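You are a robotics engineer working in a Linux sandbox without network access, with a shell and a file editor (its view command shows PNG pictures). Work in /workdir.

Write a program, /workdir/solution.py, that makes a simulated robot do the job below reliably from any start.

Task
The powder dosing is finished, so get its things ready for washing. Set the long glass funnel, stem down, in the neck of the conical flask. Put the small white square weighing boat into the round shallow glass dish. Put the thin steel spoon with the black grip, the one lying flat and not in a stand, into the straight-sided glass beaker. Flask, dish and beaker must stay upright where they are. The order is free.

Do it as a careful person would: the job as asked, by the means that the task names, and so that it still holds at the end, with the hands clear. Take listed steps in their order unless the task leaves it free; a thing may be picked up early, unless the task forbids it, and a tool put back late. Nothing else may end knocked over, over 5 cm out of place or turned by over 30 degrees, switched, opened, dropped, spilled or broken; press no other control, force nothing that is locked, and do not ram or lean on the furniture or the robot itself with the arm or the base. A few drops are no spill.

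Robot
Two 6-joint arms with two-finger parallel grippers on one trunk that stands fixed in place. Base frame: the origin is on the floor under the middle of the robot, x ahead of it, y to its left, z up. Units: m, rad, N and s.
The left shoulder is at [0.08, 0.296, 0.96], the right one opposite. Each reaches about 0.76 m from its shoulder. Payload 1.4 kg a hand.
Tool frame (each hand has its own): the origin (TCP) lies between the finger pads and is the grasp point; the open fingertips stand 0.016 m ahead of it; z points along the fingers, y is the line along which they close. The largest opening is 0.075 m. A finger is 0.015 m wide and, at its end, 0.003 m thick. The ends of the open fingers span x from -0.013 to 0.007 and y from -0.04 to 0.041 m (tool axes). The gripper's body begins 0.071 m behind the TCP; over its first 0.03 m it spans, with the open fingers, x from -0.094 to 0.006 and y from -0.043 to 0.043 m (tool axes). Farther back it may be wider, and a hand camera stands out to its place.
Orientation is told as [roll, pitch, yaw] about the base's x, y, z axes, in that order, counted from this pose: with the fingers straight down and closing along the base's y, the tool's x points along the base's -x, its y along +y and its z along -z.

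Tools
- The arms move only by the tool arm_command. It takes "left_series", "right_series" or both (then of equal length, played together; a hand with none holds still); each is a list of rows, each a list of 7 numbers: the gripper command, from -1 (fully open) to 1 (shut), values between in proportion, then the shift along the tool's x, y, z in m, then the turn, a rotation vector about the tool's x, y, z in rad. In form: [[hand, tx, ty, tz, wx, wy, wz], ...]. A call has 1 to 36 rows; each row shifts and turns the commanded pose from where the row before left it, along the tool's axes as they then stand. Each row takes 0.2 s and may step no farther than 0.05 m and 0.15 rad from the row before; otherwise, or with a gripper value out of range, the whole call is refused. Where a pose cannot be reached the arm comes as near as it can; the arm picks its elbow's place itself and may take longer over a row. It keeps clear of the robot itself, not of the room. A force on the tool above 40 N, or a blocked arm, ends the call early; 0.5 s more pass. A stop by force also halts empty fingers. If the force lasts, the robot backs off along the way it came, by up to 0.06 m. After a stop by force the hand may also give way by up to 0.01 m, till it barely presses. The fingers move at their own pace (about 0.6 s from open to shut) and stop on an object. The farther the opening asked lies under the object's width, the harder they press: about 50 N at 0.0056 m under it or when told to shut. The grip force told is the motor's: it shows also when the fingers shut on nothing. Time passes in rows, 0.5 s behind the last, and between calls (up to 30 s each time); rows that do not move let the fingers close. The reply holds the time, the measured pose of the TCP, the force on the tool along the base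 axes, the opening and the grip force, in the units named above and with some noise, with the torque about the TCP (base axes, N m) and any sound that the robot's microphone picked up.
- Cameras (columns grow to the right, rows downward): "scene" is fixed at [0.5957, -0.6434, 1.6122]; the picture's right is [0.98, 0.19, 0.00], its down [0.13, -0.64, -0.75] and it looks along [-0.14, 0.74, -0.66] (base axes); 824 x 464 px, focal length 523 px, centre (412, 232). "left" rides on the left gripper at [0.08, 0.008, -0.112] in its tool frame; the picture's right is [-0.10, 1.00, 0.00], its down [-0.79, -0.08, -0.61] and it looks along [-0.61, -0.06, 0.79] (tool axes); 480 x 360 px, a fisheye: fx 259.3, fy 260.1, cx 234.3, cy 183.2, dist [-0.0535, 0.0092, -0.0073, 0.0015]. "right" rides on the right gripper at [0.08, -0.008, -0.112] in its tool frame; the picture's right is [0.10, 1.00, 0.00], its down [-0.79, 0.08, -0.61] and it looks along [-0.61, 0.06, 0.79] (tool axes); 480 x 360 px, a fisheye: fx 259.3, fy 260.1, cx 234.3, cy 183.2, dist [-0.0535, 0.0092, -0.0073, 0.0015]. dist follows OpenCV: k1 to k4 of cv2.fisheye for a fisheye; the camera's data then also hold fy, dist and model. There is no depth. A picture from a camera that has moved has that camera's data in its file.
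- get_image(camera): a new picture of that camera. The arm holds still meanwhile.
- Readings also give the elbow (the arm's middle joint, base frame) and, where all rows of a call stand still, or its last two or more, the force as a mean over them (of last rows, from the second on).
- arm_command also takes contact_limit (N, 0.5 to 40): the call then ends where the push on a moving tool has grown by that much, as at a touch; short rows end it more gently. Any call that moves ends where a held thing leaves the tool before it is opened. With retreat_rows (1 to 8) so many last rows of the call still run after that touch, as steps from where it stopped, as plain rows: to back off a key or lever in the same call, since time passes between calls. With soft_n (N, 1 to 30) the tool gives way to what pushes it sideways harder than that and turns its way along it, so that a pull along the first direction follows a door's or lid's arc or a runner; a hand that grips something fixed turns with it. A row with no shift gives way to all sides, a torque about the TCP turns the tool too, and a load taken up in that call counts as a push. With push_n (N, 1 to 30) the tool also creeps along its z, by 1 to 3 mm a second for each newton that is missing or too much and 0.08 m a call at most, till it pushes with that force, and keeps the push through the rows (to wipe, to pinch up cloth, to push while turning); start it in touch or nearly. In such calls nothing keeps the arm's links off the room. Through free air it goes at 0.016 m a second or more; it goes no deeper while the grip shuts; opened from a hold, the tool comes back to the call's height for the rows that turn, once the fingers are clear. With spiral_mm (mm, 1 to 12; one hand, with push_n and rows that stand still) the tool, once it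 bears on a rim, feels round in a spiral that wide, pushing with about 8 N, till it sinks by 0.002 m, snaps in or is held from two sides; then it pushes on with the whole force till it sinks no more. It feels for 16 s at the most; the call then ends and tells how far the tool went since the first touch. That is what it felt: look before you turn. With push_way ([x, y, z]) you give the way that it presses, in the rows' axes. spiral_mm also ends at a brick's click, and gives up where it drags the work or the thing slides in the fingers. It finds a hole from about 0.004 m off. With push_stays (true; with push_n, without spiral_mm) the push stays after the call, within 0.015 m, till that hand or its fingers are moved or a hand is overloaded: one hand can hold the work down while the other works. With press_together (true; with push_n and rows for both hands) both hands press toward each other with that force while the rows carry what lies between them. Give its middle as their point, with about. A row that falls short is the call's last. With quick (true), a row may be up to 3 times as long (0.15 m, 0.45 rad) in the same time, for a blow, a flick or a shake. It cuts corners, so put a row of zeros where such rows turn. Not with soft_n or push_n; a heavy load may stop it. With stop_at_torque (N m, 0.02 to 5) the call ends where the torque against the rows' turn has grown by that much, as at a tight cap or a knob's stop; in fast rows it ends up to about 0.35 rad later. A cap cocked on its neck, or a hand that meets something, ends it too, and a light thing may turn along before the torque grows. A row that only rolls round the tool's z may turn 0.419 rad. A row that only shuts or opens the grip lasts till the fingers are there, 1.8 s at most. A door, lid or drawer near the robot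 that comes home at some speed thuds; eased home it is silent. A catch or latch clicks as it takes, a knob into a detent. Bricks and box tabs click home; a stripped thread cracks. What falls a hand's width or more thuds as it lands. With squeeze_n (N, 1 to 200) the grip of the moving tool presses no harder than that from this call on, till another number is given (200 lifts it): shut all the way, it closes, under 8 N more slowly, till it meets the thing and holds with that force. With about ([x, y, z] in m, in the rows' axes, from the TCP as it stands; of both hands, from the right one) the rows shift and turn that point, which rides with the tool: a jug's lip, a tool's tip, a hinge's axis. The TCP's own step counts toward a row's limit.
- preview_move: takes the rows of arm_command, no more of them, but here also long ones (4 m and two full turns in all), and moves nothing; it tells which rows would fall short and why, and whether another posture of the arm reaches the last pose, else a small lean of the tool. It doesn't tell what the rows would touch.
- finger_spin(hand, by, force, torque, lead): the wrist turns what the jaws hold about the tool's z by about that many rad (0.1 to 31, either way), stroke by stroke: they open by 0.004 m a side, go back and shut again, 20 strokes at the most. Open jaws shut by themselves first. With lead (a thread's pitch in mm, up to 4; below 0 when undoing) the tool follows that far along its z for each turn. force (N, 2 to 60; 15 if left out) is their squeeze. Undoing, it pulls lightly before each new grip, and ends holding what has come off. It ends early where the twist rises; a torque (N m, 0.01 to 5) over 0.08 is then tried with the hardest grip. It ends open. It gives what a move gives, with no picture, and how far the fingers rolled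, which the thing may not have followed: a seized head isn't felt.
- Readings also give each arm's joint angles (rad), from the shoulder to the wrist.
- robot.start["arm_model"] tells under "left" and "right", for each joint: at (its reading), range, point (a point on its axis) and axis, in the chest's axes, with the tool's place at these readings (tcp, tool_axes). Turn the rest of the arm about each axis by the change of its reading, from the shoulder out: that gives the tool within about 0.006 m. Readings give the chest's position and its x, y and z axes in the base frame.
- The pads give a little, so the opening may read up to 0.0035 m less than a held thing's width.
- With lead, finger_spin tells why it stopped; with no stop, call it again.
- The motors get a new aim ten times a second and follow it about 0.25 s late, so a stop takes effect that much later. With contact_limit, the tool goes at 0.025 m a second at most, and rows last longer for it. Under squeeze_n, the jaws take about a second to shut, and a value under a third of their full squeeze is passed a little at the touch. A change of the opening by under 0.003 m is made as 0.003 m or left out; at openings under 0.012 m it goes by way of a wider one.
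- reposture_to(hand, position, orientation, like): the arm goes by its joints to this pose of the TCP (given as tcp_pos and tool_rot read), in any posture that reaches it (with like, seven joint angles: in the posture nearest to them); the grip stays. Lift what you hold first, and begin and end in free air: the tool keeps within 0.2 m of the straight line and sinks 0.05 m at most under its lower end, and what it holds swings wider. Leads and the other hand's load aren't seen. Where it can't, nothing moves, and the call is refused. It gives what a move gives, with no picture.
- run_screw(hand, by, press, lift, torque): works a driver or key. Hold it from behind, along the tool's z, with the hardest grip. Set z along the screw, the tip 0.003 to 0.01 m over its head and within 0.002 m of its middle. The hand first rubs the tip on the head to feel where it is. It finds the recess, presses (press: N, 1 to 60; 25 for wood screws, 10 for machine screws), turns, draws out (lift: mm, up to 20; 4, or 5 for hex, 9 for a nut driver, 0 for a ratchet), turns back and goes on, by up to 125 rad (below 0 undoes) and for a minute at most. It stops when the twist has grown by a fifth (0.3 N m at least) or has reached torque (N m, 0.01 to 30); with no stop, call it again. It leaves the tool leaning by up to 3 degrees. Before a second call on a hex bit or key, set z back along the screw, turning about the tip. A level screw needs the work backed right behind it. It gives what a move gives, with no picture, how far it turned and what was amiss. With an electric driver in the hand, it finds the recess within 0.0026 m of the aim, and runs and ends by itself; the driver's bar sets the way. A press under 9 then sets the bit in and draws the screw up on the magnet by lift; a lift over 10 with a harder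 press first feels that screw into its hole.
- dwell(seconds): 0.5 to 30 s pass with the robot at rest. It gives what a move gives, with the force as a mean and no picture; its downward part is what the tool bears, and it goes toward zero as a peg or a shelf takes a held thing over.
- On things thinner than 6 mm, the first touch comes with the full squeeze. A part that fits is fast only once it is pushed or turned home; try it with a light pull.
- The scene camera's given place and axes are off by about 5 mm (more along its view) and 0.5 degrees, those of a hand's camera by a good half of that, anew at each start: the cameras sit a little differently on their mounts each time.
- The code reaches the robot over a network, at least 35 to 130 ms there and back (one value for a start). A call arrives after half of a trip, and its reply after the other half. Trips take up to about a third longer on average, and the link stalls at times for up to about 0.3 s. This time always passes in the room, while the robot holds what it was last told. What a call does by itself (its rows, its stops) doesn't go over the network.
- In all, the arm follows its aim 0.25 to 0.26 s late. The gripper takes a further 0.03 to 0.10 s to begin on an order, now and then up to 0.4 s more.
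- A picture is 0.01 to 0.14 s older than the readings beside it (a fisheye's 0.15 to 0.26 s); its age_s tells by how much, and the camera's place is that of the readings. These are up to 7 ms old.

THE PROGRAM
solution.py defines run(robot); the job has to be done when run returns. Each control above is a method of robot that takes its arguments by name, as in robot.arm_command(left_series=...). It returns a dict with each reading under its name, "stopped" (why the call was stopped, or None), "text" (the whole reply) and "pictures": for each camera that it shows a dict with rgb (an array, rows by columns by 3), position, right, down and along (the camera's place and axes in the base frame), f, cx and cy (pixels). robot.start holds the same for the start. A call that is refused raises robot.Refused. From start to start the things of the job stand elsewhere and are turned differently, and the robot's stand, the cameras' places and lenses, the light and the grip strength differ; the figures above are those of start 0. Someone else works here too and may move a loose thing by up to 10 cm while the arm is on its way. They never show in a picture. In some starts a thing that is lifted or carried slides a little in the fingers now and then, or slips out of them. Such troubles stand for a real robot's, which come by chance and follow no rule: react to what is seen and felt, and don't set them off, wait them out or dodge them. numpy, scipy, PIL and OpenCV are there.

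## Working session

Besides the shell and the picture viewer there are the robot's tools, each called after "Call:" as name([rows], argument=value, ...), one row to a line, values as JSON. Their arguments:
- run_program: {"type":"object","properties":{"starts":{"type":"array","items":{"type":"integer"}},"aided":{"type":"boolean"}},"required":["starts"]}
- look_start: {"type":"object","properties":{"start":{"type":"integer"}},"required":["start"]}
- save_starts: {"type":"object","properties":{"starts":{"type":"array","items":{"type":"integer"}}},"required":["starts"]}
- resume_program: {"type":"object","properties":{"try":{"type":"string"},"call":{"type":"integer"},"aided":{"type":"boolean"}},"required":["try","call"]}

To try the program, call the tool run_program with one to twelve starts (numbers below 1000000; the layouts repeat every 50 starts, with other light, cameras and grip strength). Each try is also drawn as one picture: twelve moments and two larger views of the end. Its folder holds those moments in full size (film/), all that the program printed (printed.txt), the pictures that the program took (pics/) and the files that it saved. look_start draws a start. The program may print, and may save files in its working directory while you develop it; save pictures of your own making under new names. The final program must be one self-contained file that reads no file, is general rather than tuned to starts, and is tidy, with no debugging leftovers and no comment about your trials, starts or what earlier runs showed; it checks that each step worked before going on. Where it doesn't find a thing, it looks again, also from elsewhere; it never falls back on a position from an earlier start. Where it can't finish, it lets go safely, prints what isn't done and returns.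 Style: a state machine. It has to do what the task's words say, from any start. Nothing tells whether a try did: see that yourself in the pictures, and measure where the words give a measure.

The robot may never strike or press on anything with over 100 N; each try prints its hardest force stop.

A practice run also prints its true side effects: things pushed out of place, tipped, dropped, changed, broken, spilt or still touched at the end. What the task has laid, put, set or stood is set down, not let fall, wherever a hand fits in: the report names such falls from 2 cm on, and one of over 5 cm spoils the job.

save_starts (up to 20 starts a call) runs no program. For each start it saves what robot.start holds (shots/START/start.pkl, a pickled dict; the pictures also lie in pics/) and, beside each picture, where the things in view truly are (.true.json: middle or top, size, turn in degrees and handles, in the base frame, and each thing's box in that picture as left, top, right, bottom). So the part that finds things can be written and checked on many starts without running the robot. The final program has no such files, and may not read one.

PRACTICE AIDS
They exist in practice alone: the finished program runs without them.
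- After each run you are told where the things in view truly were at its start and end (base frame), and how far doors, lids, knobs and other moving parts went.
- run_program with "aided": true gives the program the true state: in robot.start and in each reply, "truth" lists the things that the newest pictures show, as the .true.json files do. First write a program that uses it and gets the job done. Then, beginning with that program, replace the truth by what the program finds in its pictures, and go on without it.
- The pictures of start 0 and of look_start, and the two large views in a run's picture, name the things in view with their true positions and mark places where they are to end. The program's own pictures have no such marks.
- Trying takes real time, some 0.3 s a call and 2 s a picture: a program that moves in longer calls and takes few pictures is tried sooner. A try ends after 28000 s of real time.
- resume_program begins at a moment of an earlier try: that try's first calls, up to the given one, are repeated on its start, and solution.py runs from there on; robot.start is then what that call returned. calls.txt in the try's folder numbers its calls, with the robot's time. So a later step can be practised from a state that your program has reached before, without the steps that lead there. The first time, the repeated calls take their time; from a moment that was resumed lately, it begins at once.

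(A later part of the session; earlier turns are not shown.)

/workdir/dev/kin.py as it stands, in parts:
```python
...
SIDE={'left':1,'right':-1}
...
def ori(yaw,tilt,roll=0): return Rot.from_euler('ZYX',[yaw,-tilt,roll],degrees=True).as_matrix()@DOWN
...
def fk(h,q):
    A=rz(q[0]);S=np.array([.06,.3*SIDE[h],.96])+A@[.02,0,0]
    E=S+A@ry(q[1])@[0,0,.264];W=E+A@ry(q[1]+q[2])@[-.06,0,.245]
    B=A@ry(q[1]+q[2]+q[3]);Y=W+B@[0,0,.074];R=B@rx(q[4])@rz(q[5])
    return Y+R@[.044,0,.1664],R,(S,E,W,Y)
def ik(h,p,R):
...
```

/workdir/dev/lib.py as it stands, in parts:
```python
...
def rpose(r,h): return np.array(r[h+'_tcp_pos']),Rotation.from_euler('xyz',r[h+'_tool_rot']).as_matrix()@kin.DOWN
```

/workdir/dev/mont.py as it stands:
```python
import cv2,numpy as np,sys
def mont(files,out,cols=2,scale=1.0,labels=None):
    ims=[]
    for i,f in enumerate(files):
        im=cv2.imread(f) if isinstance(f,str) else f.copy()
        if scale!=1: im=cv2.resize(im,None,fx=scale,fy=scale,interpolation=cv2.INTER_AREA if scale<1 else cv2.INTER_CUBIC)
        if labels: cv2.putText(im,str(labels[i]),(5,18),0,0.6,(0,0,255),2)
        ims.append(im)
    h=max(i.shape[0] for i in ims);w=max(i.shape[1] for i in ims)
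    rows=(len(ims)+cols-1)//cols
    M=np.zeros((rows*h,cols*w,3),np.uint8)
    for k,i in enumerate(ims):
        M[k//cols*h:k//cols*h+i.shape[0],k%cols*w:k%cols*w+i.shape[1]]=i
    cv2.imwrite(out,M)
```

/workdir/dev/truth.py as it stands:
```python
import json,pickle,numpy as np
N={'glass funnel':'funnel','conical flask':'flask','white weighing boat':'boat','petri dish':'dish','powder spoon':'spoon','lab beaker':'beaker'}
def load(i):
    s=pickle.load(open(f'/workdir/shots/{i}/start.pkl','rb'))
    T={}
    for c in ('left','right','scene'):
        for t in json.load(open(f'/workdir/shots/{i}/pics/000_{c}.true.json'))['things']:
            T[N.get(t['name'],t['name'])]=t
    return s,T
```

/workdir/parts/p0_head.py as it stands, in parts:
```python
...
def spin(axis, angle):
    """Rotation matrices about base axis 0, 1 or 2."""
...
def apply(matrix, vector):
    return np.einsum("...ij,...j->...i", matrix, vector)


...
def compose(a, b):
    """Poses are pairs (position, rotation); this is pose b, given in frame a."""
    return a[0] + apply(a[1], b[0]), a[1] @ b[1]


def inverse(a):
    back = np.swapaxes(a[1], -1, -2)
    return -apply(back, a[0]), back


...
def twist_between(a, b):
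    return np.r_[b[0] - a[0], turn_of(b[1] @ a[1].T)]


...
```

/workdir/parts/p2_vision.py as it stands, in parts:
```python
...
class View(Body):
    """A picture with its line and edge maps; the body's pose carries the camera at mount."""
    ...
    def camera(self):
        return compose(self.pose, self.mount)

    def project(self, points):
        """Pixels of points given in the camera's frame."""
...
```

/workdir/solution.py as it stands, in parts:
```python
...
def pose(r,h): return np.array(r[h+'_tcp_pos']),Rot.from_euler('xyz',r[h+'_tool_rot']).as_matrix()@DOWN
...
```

```bash
cd /workdir/dev; cat > t3.py <<'E'
from lib import *
res=pickle.load(open('armerr.pkl','rb'))
def jac(h,q):
    p,R,_=kin.fk(h,q);J=[]
    for k in range(6):
        d=np.zeros(6);d[k]=1e-5;J.append(twist_between((p,R),kin.fk(h,q+d)[:2])/1e-5)
    return np.array(J).T
def grav(h,q):
    def U(q):
        p,R,(S,E,W,Y)=kin.fk(h,q)
        return 9.8*(1.2*(S+E)[2]/2+1.0*(E+W)[2]/2+.45*(W+Y)[2]/2+1.0*(Y+R[:,2]*.05)[2])
    return np.array([-(U(q+1e-5*e)-U(q))/1e-5 for e in np.eye(6)])
for mode in ('j','j+mountT','j+mount','j+mountT+g','j+mountT+base','all'):
  print(mode)
  for i in (0,7,8):
    for h in SIDE:
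        A=[];b=[];W=[]
        for r in res:
            if r[0]!=i or r[1]!=h: continue
            _,_,k,s,q,tool,tp,C,f=r;J=jac(h,q);R=tool[1];Z=np.zeros((3,3))
            cols=[J*2*DEG]
            if 'mount' in mode or mode=='all': cols.append(np.r_[R,Z]*.003)
            if mode in('j+mount','all'): cols.append(np.r_[Z,R]*1*DEG)
            if '+g' in mode or mode=='all': cols.append((J*grav(h,q))[:,1:]*.005)
            if 'base' in mode or mode=='all': cols.append(np.r_[np.eye(3),Z]*.004)
            A.append(np.hstack(cols));b.append(twist_between(tool,tp));W.append(np.linalg.inv(C+np.diag([.001**2]*3+[(.15*DEG)**2]*3)))
        x=np.linalg.solve(np.eye(A[0].shape[1])+sum(a.T@w@a for a,w in zip(A,W)),sum(a.T@w@y for a,w,y in zip(A,W,b)))
        e=np.array([y-a@x for a,y in zip(A,b)])
        print('  ',i,h[0],'chi',round(np.mean([r@w@r for r,w in zip(e,W)]),1),(e[:,:3].std(0)*1000).round(1),(e[:,3:].std(0)/DEG).round(2),'dq',(x[:6]*2).round(1),x[6:].round(1) if mode!='all' else '')
E
python3 t3.py
```

```text
j
   0 l chi 10.2 [1.8 1.8 1.7] [0.27 0.32 0.15] dq [ 0.8  1.9 -1.5  2.7  1.3 -0.9] []
   0 r chi 22.0 [3.6 2.7 1.8] [0.66 0.53 0.26] dq [ 0.4  1.2 -2.   3.   0.9  2.1] []
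   7 l chi 50.3 [3.  4.7 4.5] [0.63 0.54 0.37] dq [-1.8 -4.   4.8 -4.3 -3.  -0.6] []
   7 r chi 12.0 [2.8 1.  2.4] [0.34 0.41 0.29] dq [ 0.4  0.7 -1.1  1.3  1.9  0.3] []
   8 l chi 12.1 [1.9 2.8 1.9] [0.25 0.37 0.41] dq [ 0.2 -0.1 -0.6  0.3  0.8  1.4] []
   8 r chi 17.5 [1.8 1.3 1.8] [0.28 0.41 0.28] dq [-0.1 -1.5  2.7 -1.1 -0.7  0. ] []
j+mountT
   0 l chi 9.6 [1.7 1.8 1.4] [0.25 0.34 0.15] dq [ 1.   1.5 -0.5  2.3  1.4 -0.8] [-0.7 -0.4 -0.1]
   0 r chi 20.1 [3.1 2.9 1.7] [0.63 0.48 0.27] dq [-0.1  0.9 -0.7  2.1  0.6  1.8] [-0.5  1.3 -1. ]
   7 l chi 26.5 [2.9 4.5 1.8] [0.65 0.49 0.36] dq [-1.4 -1.3 -0.7 -1.9 -2.9 -0.4] [ 4.2 -1.2  0.3]
   7 r chi 10.6 [2.9 1.  1.8] [0.34 0.41 0.29] dq [ 0.4  1.2 -1.7  1.3  1.9  0.3] [ 0.6  0.  -0.8]
   8 l chi 10.7 [2.3 2.5 1.9] [0.27 0.36 0.41] dq [-0.   0.3 -1.1  0.2  0.7  1.2] [ 0.6  0.5 -0.7]
   8 r chi 11.6 [1.4 1.1 1. ] [0.32 0.42 0.29] dq [-0.3 -0.2 -0.   0.1 -0.7 -0.1] [2.  0.6 0.2]
j+mount
   0 l chi 9.3 [1.6 1.8 1.4] [0.26 0.31 0.16] dq [ 1.   1.5 -0.4  2.3  1.1 -0.8] [-0.8 -0.6 -0.3  0.3 -0.2 -0. ]
   0 r chi 19.5 [3.2 2.9 1.6] [0.61 0.44 0.29] dq [-0.1  1.  -1.   2.3  0.2  1.6] [-0.5  0.9 -0.9  0.5 -0.   0.2]
   7 l chi 24.3 [3.2 4.6 1.6] [0.65 0.36 0.34] dq [-1.5 -1.  -1.3 -1.4 -2.1 -0.4] [ 4.2 -0.6  0.2 -0.9 -0.3  0.1]
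   7 r chi 8.8 [2.8 1.  1.7] [0.31 0.37 0.3 ] dq [ 0.4  1.5 -2.2  1.7  1.2  0.2] [ 0.7 -0.6 -0.7  0.8 -0.1  0.2]
   8 l chi 10.3 [2.3 2.5 1.9] [0.3  0.37 0.41] dq [-0.   0.5 -1.2  0.4  0.7  1. ] [ 0.4  0.6 -1.  -0.1 -0.3  0.1]
   8 r chi 10.7 [1.5 1.1 0.9] [0.34 0.42 0.3 ] dq [-0.2  0.  -0.2  0.4 -0.8  0. ] [ 1.7  0.5 -0.1  0.1 -0.5 -0.1]
j+mountT+g
   0 l chi 7.7 [1.6 1.7 1.4] [0.24 0.26 0.15] dq [ 1.   1.4  0.   1.8  1.4 -0.8] [-0.7 -0.4  0.2 -0.  -0.4  2.6 -0.1  0. ]
   0 r chi 17.3 [3.  2.8 1.3] [0.6  0.56 0.28] dq [-0.1 -1.8  0.4  1.3  0.7  1.8] [-1.3  1.5 -1.3  0.8  0.6 -0.8 -0.3  0. ]
   7 l chi 19.0 [2.6 4.4 1.7] [0.61 0.45 0.34] dq [-1.4 -5.2 -0.7 -2.9 -3.  -0.3] [ 2.8 -1.6  0.   1.1  1.8 -1.   0.8  0. ]
   7 r chi 8.0 [2.5 0.9 1.3] [0.32 0.42 0.29] dq [ 0.4 -1.1 -1.4  0.7  2.   0.4] [ 0.   0.1 -0.9  0.7  0.8 -0.5 -0.4  0. ]
   8 l chi 8.7 [2.1 2.7 1.7] [0.27 0.26 0.41] dq [ 0.  -1.7 -0.3 -0.6  0.6  1.2] [-0.   0.4 -0.8  0.6  0.5  0.3 -0.4  0. ]
   8 r chi 9.3 [1.6 1.1 0.6] [0.28 0.38 0.29] dq [-0.3 -2.   0.6 -0.8 -0.7 -0.1] [ 1.5  0.7  0.3  0.5  0.4  1.3 -0.3  0. ]
j+mountT+base
   0 l chi 6.2 [1.5 1.2 1.3] [0.29 0.29 0.16] dq [ 0.4  0.7 -0.5  3.   1.1 -1.2] [-0.2 -0.6 -0.2  1.9  0.8 -0.9]
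   0 r chi 17.9 [3.2 2.4 1.6] [0.61 0.46 0.28] dq [-0.5  1.5 -0.6  1.4  0.5  1.5] [-0.8  1.3 -0.7 -1.6  0.3  1.1]
   7 l chi 12.7 [2.1 3.1 1.3] [0.53 0.38 0.34] dq [-0.2  0.9 -2.7 -2.2 -2.3  0.6] [ 1.7 -0.2 -0.5 -4.4 -2.1 -0.2]
   7 r chi 9.0 [2.1 1.1 1.7] [0.34 0.4  0.3 ] dq [ 0.1  1.5 -1.8  1.2  1.8  0.2] [ 1.  -0.8 -0.6 -0.5  1.   0.6]
   8 l chi 9.6 [2.2 2.2 1.8] [0.26 0.37 0.41] dq [ 0.3  0.9 -1.1 -0.4  0.8  1.4] [ 0.1  0.  -0.7 -1.3  0.2  0.5]
   8 r chi 11.2 [1.7 1.  1.1] [0.32 0.43 0.29] dq [-0.4  0.1 -0.9  0.6 -0.8 -0.2] [ 1.3  0.3 -0.3 -0.4  0.4 -1. ]
all
   0 l chi 5.1 [1.6 1.2 1.3] [0.27 0.22 0.15] dq [ 0.4 -0.3  0.5  2.3  1.1 -1.1] 
   0 r chi 15.7 [2.9 2.3 1.3] [0.57 0.51 0.3 ] dq [-0.4 -1.1  1.2  0.3  0.2  1.6] 
   7 l chi 9.5 [2.  3.3 1.5] [0.5  0.25 0.33] dq [-0.4 -1.8 -2.2 -3.  -2.2  0.2] 
   7 r chi 6.1 [1.9 1.  1.2] [0.29 0.36 0.3 ] dq [ 0.3 -0.8 -0.2  0.4  1.4  0.1] 
   8 l chi 8.0 [2.  2.4 1.6] [0.26 0.27 0.41] dq [ 0.2 -1.2 -0.1 -1.2  0.8  1. ] 
   8 r chi 8.9 [1.7 1.  0.7] [0.29 0.37 0.3 ] dq [-0.4 -1.4 -0.  -0.2 -0.8 -0.1] 
```

```bash
cd /workdir/dev; cat > t4.py <<'E'
from lib import *
def plane_img(v,tool_to_cam,o,e1,e2,r1,r2,s=4000):
    a,b=np.meshgrid(np.arange(*r1,1/s),np.arange(*r2,1/s))
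    X=o+a[...,None]*e1+b[...,None]*e2
    u=v.project((X-tool_to_cam[0])@tool_to_cam[1]).astype('f4')
    return cv2.remap(v.gray,u[...,0],u[...,1],cv2.INTER_LINEAR)
A=[];B=[]
for i in range(0,40):
    s,T=load(i)
    if s['left_tcp_pos'][2]<1: continue
    for h in SIDE:
        View.filter=lambda s:None
        v=View(s['pictures'][h],rpose(s,h));v.gray=np.clip(v.gray,0,130)
        if i==1: print(h,v.mount[0],v.mount[1].T.ravel())
        sg=SIDE[h]
        A.append(plane_img(v,v.mount,np.array([.006,0,0]),np.array([0,sg,0]),UP,(-.09,.09),(-.14,.03)))
        B.append(plane_img(v,v.mount,np.array([0,-sg*.0375,0]),np.array([1.,0,0]),UP,(-.12,.03),(-.14,.03)))
def grid(im,r1,r2):
    im=cv2.cvtColor(np.clip(im*1.9,0,255).astype('u1'),cv2.COLOR_GRAY2BGR)
    for x in np.arange(-15,15)*.01:
        X=int(round((x-r1)*4000));Y=int(round((x-r2)*4000));c=(0,0,255) if round(x*100)%5==0 else (0,200,255)
        im[::4,X:X+1]=c if X>=0 else im[::4,X:X+1]; im[Y:Y+1,::4]=c if Y>=0 else im[Y:Y+1,::4]
    return im
cv2.imwrite('z.png',np.hstack([grid(np.median(A,0),-.09,-.14),grid(np.median(B,0),-.12,-.14)]))
E
python3 t4.py
```

```text
left [ 0.0798  0.0083 -0.1115] [-0.0978  0.9952  0.0007 -0.7872 -0.0769 -0.6119 -0.6089 -0.0605  0.7909]
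right [ 0.0798 -0.0073 -0.1121] [ 0.0972  0.9953  0.001  -0.7873  0.0775 -0.6117 -0.6089  0.0587  0.7911]
```

View /workdir/dev/z.png

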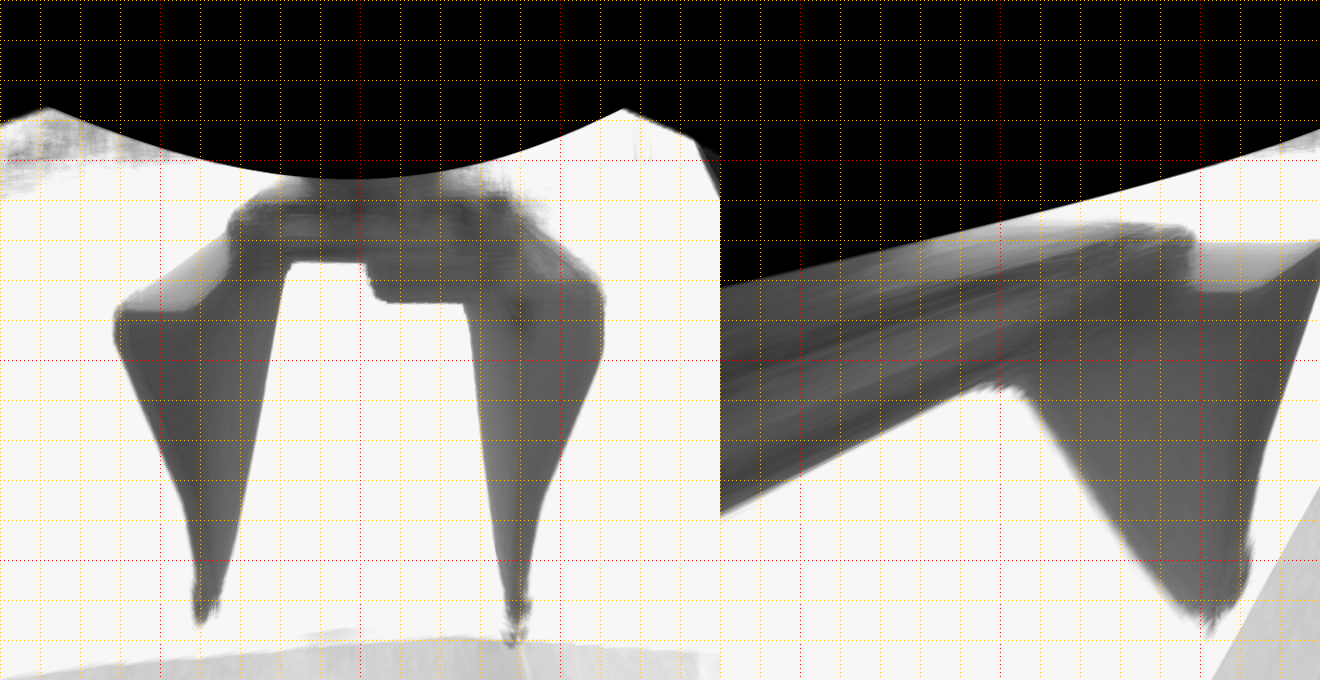

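```bash
cd /workdir/dev; cat > t5.py <<'E'
exec(open('t3.py').read().split('for mode')[0])
for mode in ('j+g','j+g+b','j+g+b+m','j+g+b+m+s','j+g+b+m+base','j+g+b+m+t'):
  print(mode)
  for i in (0,7,8):
    for h in SIDE:
        A=[];b=[];W=[];prev=kin.ik(h,np.array([.3,.3*SIDE[h],1.12]),kin.ori(0,35))[0];sg=np.zeros(6)
        for r in res:
            if r[0]!=i or r[1]!=h: continue
            _,_,k,s,q,tool,tp,C,f=r;J=jac(h,q);R=tool[1];Z=np.zeros((3,3))
            sg=np.clip(sg+(q-prev)/.01,-1,1);prev=q;g=grav(h,q)
            cols=[J*2*DEG,(J*g)[:,1:]*.004]
            if '+b' in mode: cols.append(J*np.where(abs(g)>.15,0,sg)*.4*DEG);cols.append((J*np.tanh(g/.05))[:,4:]*.4*DEG)
            if '+m' in mode: cols+=[np.r_[R,Z]*.003,np.r_[Z,R]*.3*DEG]
            if '+s' in mode: cols.append(J*q*.02)
            if '+base' in mode: cols.append(np.r_[np.eye(3),Z]*.004)
            if '+t' in mode: cols+=[np.r_[R,Z]*.006,np.r_[Z,R]*2*DEG]
            A.append(np.hstack(cols));b.append(twist_between(tool,tp));W.append(np.linalg.inv(C+np.diag([.001**2]*3+[(.15*DEG)**2]*3)))
        x=np.linalg.solve(np.eye(A[0].shape[1])+sum(a.T@w@a for a,w in zip(A,W)),sum(a.T@w@y for a,w,y in zip(A,W,b)))
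        e=np.array([y-a@x for a,y in zip(A,b)])
        print('  ',i,h[0],'chi',round(np.mean([r@w@r for r,w in zip(e,W)]),1),round(x@x),(e[:,:3].std(0)*1000).round(1),(e[:,3:].std(0)/DEG).round(2),x.round(1) if mode in('j+g+b+m','j+g+b+m+s') else '')
E
python3 t5.py
```

```text
j+g
   0 l chi 8.7 10 [1.7 1.7 1.6] [0.27 0.28 0.16] 
   0 r chi 20.6 6 [3.5 2.7 1.6] [0.65 0.59 0.26] 
   7 l chi 28.2 43 [3.5 4.6 2.6] [0.63 0.63 0.34] 
   7 r chi 8.6 4 [2.4 1.1 1.4] [0.32 0.42 0.3 ] 
   8 l chi 9.2 3 [1.8 2.9 1.6] [0.26 0.25 0.41] 
   8 r chi 11.8 10 [2.  1.4 0.8] [0.26 0.4  0.29] 
j+g+b
   0 l chi 7.5 9 [1.7 1.1 1.6] [0.28 0.29 0.16] 
   0 r chi 19.2 7 [3.4 2.6 1.6] [0.64 0.58 0.24] 
   7 l chi 25.7 41 [3.5 4.4 2.5] [0.6  0.63 0.34] 
   7 r chi 8.0 4 [2.4 0.9 1.4] [0.32 0.42 0.27] 
   8 l chi 8.8 3 [1.8 2.8 1.6] [0.26 0.27 0.4 ] 
   8 r chi 10.7 10 [2.1 1.3 0.8] [0.26 0.38 0.27] 
j+g+b+m
   0 l chi 7.0 9 [1.7 1.2 1.4] [0.25 0.27 0.13] [ 0.5  0.7 -0.1  0.9  0.6 -0.4  0.  -0.2  2.2 -0.1  0.  -0.3  0.   0.   0.  -0.1 -0.1  0.4  0.  -0.9 -0.5 -0.2  0.5 -0.5 -0. ]
   0 r chi 15.6 10 [2.9 2.6 1.3] [0.59 0.51 0.28] [-0.1 -0.8  0.5  0.5  0.2  0.9  0.9  0.3 -0.8 -0.1  0.  -0.3  0.   0.   0.  -0.1 -0.3 -0.   0.  -1.1  1.2 -1.6  1.1  0.5  0. ]
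   7 l chi 17.1 29 [2.6 4.4 1.6] [0.55 0.37 0.35] [-0.7 -2.5 -0.1 -1.4 -1.2 -0.2  1.4  1.6 -0.7  0.5  0.  -0.2  0.   0.   0.   0.  -0.4  0.6  0.   2.8 -1.2  0.2 -1.8 -0.4  0.1]
   7 r chi 5.9 7 [2.5 0.7 1.2] [0.29 0.37 0.24] [ 0.2 -0.4 -0.4  0.3  0.7  0.2  0.8  0.3 -0.3 -0.   0.  -0.3  0.   0.   0.  -0.2 -0.1 -0.1  0.   0.3 -0.3 -1.3  1.9  0.2  0.1]
   8 l chi 8.0 4 [2.1 2.5 1.7] [0.28 0.28 0.41] [-0.  -0.7 -0.1 -0.4  0.3  0.6  0.7  0.4  0.  -0.   0.  -0.2  0.   0.   0.  -0.3 -0.2 -0.4  0.   0.3  0.4 -1.2 -0.1  0.3  0.1]
   8 r chi 7.9 6 [1.7 0.9 0.7] [0.29 0.37 0.25] [-0.1 -0.9  0.3 -0.3 -0.4 -0.   0.6  0.5  1.   0.1  0.  -0.3  0.   0.   0.   0.1 -0.2  0.3  0.   1.3  0.7 -0.2  0.2 -1.  -0.1]
j+g+b+m+s
   0 l chi 5.7 7 [1.6 1.1 1.4] [0.23 0.26 0.14] [ 0.5  0.8  0.4  0.9  0.6 -0.4 -0.2  0.8  0.8  0.   0.  -0.3  0.   0.   0.  -0.  -0.   0.4  0.  -0.8 -0.4 -0.1  0.3  0.4 -0.  -0.1 -0.7 -1.2 -0.3  0.2 -0.3]
   0 r chi 13.6 13 [2.9 2.1 1.2] [0.59 0.5  0.31] [-0.2 -0.7  0.1  0.3  0.2  0.9  0.6  0.3 -0.1  0.   0.  -0.4  0.   0.   0.   0.1 -0.4  0.8  0.  -1.2  1.5 -1.8  0.9  0.   0.   0.5  1.2  0.6  0.3  0.6  0.3]
   7 l chi 12.5 30 [2.5 3.2 1.5] [0.49 0.29 0.43] [-0.4 -2.5 -0.4 -0.6 -1.1 -0.   1.4  0.5 -0.1  0.1  0.  -0.4  0.   0.   0.  -0.2 -0.5  0.   0.   2.5 -2.   0.8 -1.7 -1.7  0.1  0.8  0.6  0.7 -0.3 -0.9  0.4]
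   7 r chi 5.4 8 [2.3 0.6 1.2] [0.3  0.38 0.21] [ 0.2 -0.4 -0.6  0.4  0.8  0.1  0.7 -0.2  0.1  0.   0.  -0.4  0.   0.   0.  -0.2 -0.1  0.   0.   0.4 -0.1 -1.3  1.7  0.2  0.   0.2  0.8  0.6 -0.   0.2 -0. ]
   8 l chi 5.9 4 [2.  1.9 1.6] [0.27 0.28 0.34] [ 0.2 -0.7 -0.1 -0.2  0.4  0.7  0.6  0.1  0.1  0.   0.  -0.4  0.   0.   0.  -0.3 -0.2 -0.   0.  -0.  -0.2 -1.1 -0.  -0.4  0.1  0.6  0.4  0.3 -0.1  0.1  0.3]
   8 r chi 7.3 6 [1.9 1.  0.6] [0.27 0.35 0.22] [-0.2 -0.8  0.5  0.1 -0.4 -0.1  0.5  0.7  0.3  0.1  0.  -0.3  0.   0.   0.   0.1 -0.1  0.2  0.   1.4  0.9  0.2  0.2 -0.7 -0.1  0.3 -0.2 -0.4 -0.4 -0.1 -0.2]
j+g+b+m+base
   0 l chi 4.5 9 [1.7 0.9 1.3] [0.27 0.24 0.12] 
   0 r chi 13.5 13 [2.8 1.9 1.3] [0.58 0.48 0.29] 
   7 l chi 7.6 32 [1.8 2.7 1.5] [0.45 0.26 0.36] 
   7 r chi 4.9 8 [1.9 0.7 1.2] [0.31 0.36 0.24] 
   8 l chi 7.0 5 [2.1 2.  1.6] [0.27 0.29 0.41] 
   8 r chi 7.9 5 [1.8 0.9 0.7] [0.29 0.37 0.25] 
j+g+b+m+t
   0 l chi 6.9 7 [1.7 1.2 1.4] [0.24 0.27 0.13] 
   0 r chi 15.4 6 [2.8 2.7 1.3] [0.58 0.5  0.29] 
   7 l chi 17.1 16 [2.7 4.4 1.6] [0.54 0.31 0.36] 
   7 r chi 5.7 2 [2.5 0.7 1.2] [0.28 0.37 0.23] 
   8 l chi 7.9 3 [2.2 2.4 1.7] [0.29 0.28 0.42] 
   8 r chi 7.9 3 [1.8 0.9 0.7] [0.29 0.37 0.25] 
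```

```bash
cd /workdir/parts; cat > p1_robot.py <<'E'
# --------------------------------------------------------------------------- the robot's body

FINGERS_DOWN = np.diag([-1.0, 1.0, -1.0])
UPPER_ARM, FOREARM = np.array([0, 0, 0.264]), np.array([-0.06, 0, 0.245])
WRIST, HAND = np.array([0, 0, 0.074]), np.array([0.044, 0, 0.1664])
JOINT_LOW = np.array([-1.3, -1.536, 0.0, -1.536, -1.536, -2.059])
JOINT_HIGH = np.array([1.3, 2.059, 3.054, 1.536, 1.536, 2.059])
OPEN = 0.075


def tool_axes(yaw, tilt, roll=0.0):
    """Fingers down, then rolled about x, swung forward by tilt and turned by yaw."""
    return spin(2, yaw) @ spin(0, roll) @ spin(1, -np.asarray(tilt)) @ FINGERS_DOWN


def arm_root(hand):
    return np.array([0.06, 0.3 * SIDE[hand], 0.96])


def links(hand, joints):
    """Frames of upper arm, forearm, wrist and tool, for joint angles of any leading shape."""
    q = np.moveaxis(joints, -1, 0)
    swing = spin(2, q[0])
    upper = arm_root(hand) + 0.02 * swing[..., 0], swing @ spin(1, q[1])
    fore = compose(upper, (UPPER_ARM, spin(1, q[2])))
    wrist = compose(fore, (FOREARM, spin(1, q[3])))
    roll = compose(wrist, (WRIST, spin(0, q[4]) @ spin(2, q[5])))
    return upper, fore, wrist, compose(roll, (HAND, np.eye(3)))


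def joints_for(hand, pose):
    """Joint angles of tool poses, and how far these lie inside the arm's reach (m; < 0: beyond)."""
    pivot = pose[0] - apply(pose[1], HAND) - arm_root(hand)
    swing = np.arctan2(pivot[..., 1], pivot[..., 0])
    m = spin(2, -swing) @ pose[1]
    pitch = (np.arctan2(m[..., 0, 2], m[..., 2, 2]) + 1) % (2 * np.pi) - 1
    out = np.hypot(pivot[..., 0], pivot[..., 1]) - 0.02 - WRIST[2] * np.sin(pitch)
    up = pivot[..., 2] - WRIST[2] * np.cos(pitch)
    a, b, span = UPPER_ARM[2], np.linalg.norm(FOREARM), np.hypot(out, up)
    bend = np.arccos(np.clip((span ** 2 - a * a - b * b) / (2 * a * b), -1, 1))
    shoulder = np.arctan2(out, up) - np.arctan2(b * np.sin(bend), a + b * np.cos(bend))
    elbow = bend + np.arctan2(-FOREARM[0], FOREARM[2])
    joints = np.stack([swing, shoulder, elbow, pitch - shoulder - elbow,
                       -np.arcsin(np.clip(m[..., 1, 2], -1, 1)), np.arctan2(m[..., 1, 0], m[..., 1, 1])], -1)
    limits = np.minimum(joints - JOINT_LOW, JOINT_HIGH - joints).min(-1)
    return joints, np.minimum(a + b - span, 0.15 * limits)


def beads(start, end, count):
    """Balls (x, y, z, radius) in a row."""
    return np.linspace(start, end, count)


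def hand_balls(hand, opening):
    """The gripper with its camera, as balls in the tool frame."""
    o, y = opening / 2, 0.008 * SIDE[hand]
    half = np.vstack([
        [[0.001, o + 0.002, 0.013, 0.003], [0.004, o + 0.002, 0.006, 0.003], [-0.005, o + 0.002, 0.006, 0.003]],
        beads([0.003, o + 0.003, -0.002, 0.004], [-0.002, o + 0.016, -0.056, 0.009], 6),
        beads([-0.010, o + 0.003, -0.002, 0.004], [-0.050, o + 0.012, -0.058, 0.012], 5),
        [[-0.026, o + 0.014, -0.058, 0.011]],
        beads([-0.006, 0.031, -0.084, 0.016], [-0.082, 0.031, -0.084, 0.016], 4)])
    return np.vstack([half, half * [1, -1, 1, 1],
                      beads([-0.009, 0, -0.085, 0.016], [-0.079, 0, -0.085, 0.016], 3),
                      beads([-0.044, 0, -0.11, 0.034], [-0.044, 0, -0.166, 0.034], 3),
                      beads([-0.005, 0, -0.125, 0.01], [0.068, y, -0.122, 0.01], 5),
                      [[0.087, y, -0.121, 0.017]]])


LINK_BALLS = (beads([0, 0, 0, 0.05], [0, 0, 0.264, 0.05], 6),
              np.vstack([beads([-0.05, 0, 0.02, 0.046], [-0.06, 0, 0.245, 0.04], 7)]),
              np.array([[-0.03, 0, 0.02, 0.036], [-0.058, 0, 0.074, 0.042]]))


def placed(pose, balls):
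    centres = balls[:, :3] @ np.swapaxes(pose[1], -1, -2) + pose[0][..., None, :]
    return np.concatenate([centres, np.broadcast_to(balls[:, 3:], centres.shape[:-1] + (1,))], -1)


def arm_balls(hand, joints, opening):
    shapes = LINK_BALLS + (hand_balls(hand, opening),)
    return np.concatenate([placed(frame, balls) for frame, balls in zip(links(hand, joints), shapes)], -2)


E
cd ../dev; cat > t6.py <<'E'
from lib import *
View.filter=lambda s:None
L=pickle.load(open('../runs/003_start0/log.pkl','rb'))
import re
txt=open('../runs/003_start0/printed.txt').read()
cal=pickle.load(open('scenecal.pkl','rb'))
ims=[]
def ov(pic,cam,qs,crop,z):
    v=View(pic);v.pose=cam
    im=cv2.resize((255*(pic['rgb'][...,::-1]/255.)**.6).astype('u1'),None,fx=z,fy=z,interpolation=cv2.INTER_CUBIC)
    for h,q,o in qs:
        B=arm_balls(h,q,o);c=v.camera();X=(B[:,:3]-c[0])@c[1];u=v.project(X)
        for p,r in zip(u,B[:,3]/X[:,2]*v.focal[0]): cv2.circle(im,(int((p[0]+.5)*z),int((p[1]+.5)*z)),int(r*z),(0,255,0),1)
    return im[crop[1]*z:crop[3]*z,crop[0]*z:crop[2]*z]
# scene pictures that follow a hand picture: take the joints from the hand camera's place
for k in (12,14):
    x=L[k-1];assert x['cam']=='right',x['cam'];p=x['pictures']['right']
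    cam=View(p).pose;mount=View(L[0]['pictures']['right'],rpose(L[0],'right')).mount
    tool=compose(cam,inverse(mount));q=joints_for('right',tool)[0]+np.array([-.1,.9,-.7,2.1,-.6,-1.8])*DEG*np.array([1,1,1,1,-1,-1])
    ims.append(ov(L[k]['pictures']['scene'],cal[0],[('right',q,.075)],(100,60,410,340) if k==12 else (100,130,410,410),2))
for i,h,cr in ((8,'left',(130,0,440,280)),(7,'right',(100,0,410,280)),(10,'left',(430,180,740,460)),(11,'left',(0,80,310,360))):
    s,T=load(i);ims.append(ov(s['pictures']['scene'],cal[i],[(h,kin.joints(s,h),.075)],cr,2))
mont(ims,'z.png',cols=3,scale=.9)
E
python3 - <<'E'
import pickle
L=pickle.load(open('/workdir/runs/003_start0/log.pkl','rb'));print([(i,x.get('cam')) for i,x in enumerate(L)])
E
sed -i 's/for k in (12,14)/for k in (11,13)/; s/if k==12/if k==11/' t6.py; python3 t6.py
```

```text
[(0, None), (1, 'scene'), (2, 'left'), (3, 'right'), (4, 'left'), (5, 'right'), (6, 'scene'), (7, 'left'), (8, 'right'), (9, 'scene'), (10, 'right'), (11, 'scene'), (12, 'right'), (13, 'scene'), (14, 'right'), (15, 'scene'), (16, 'right'), (17, 'scene'), (18, 'right'), (19, 'scene')]
```

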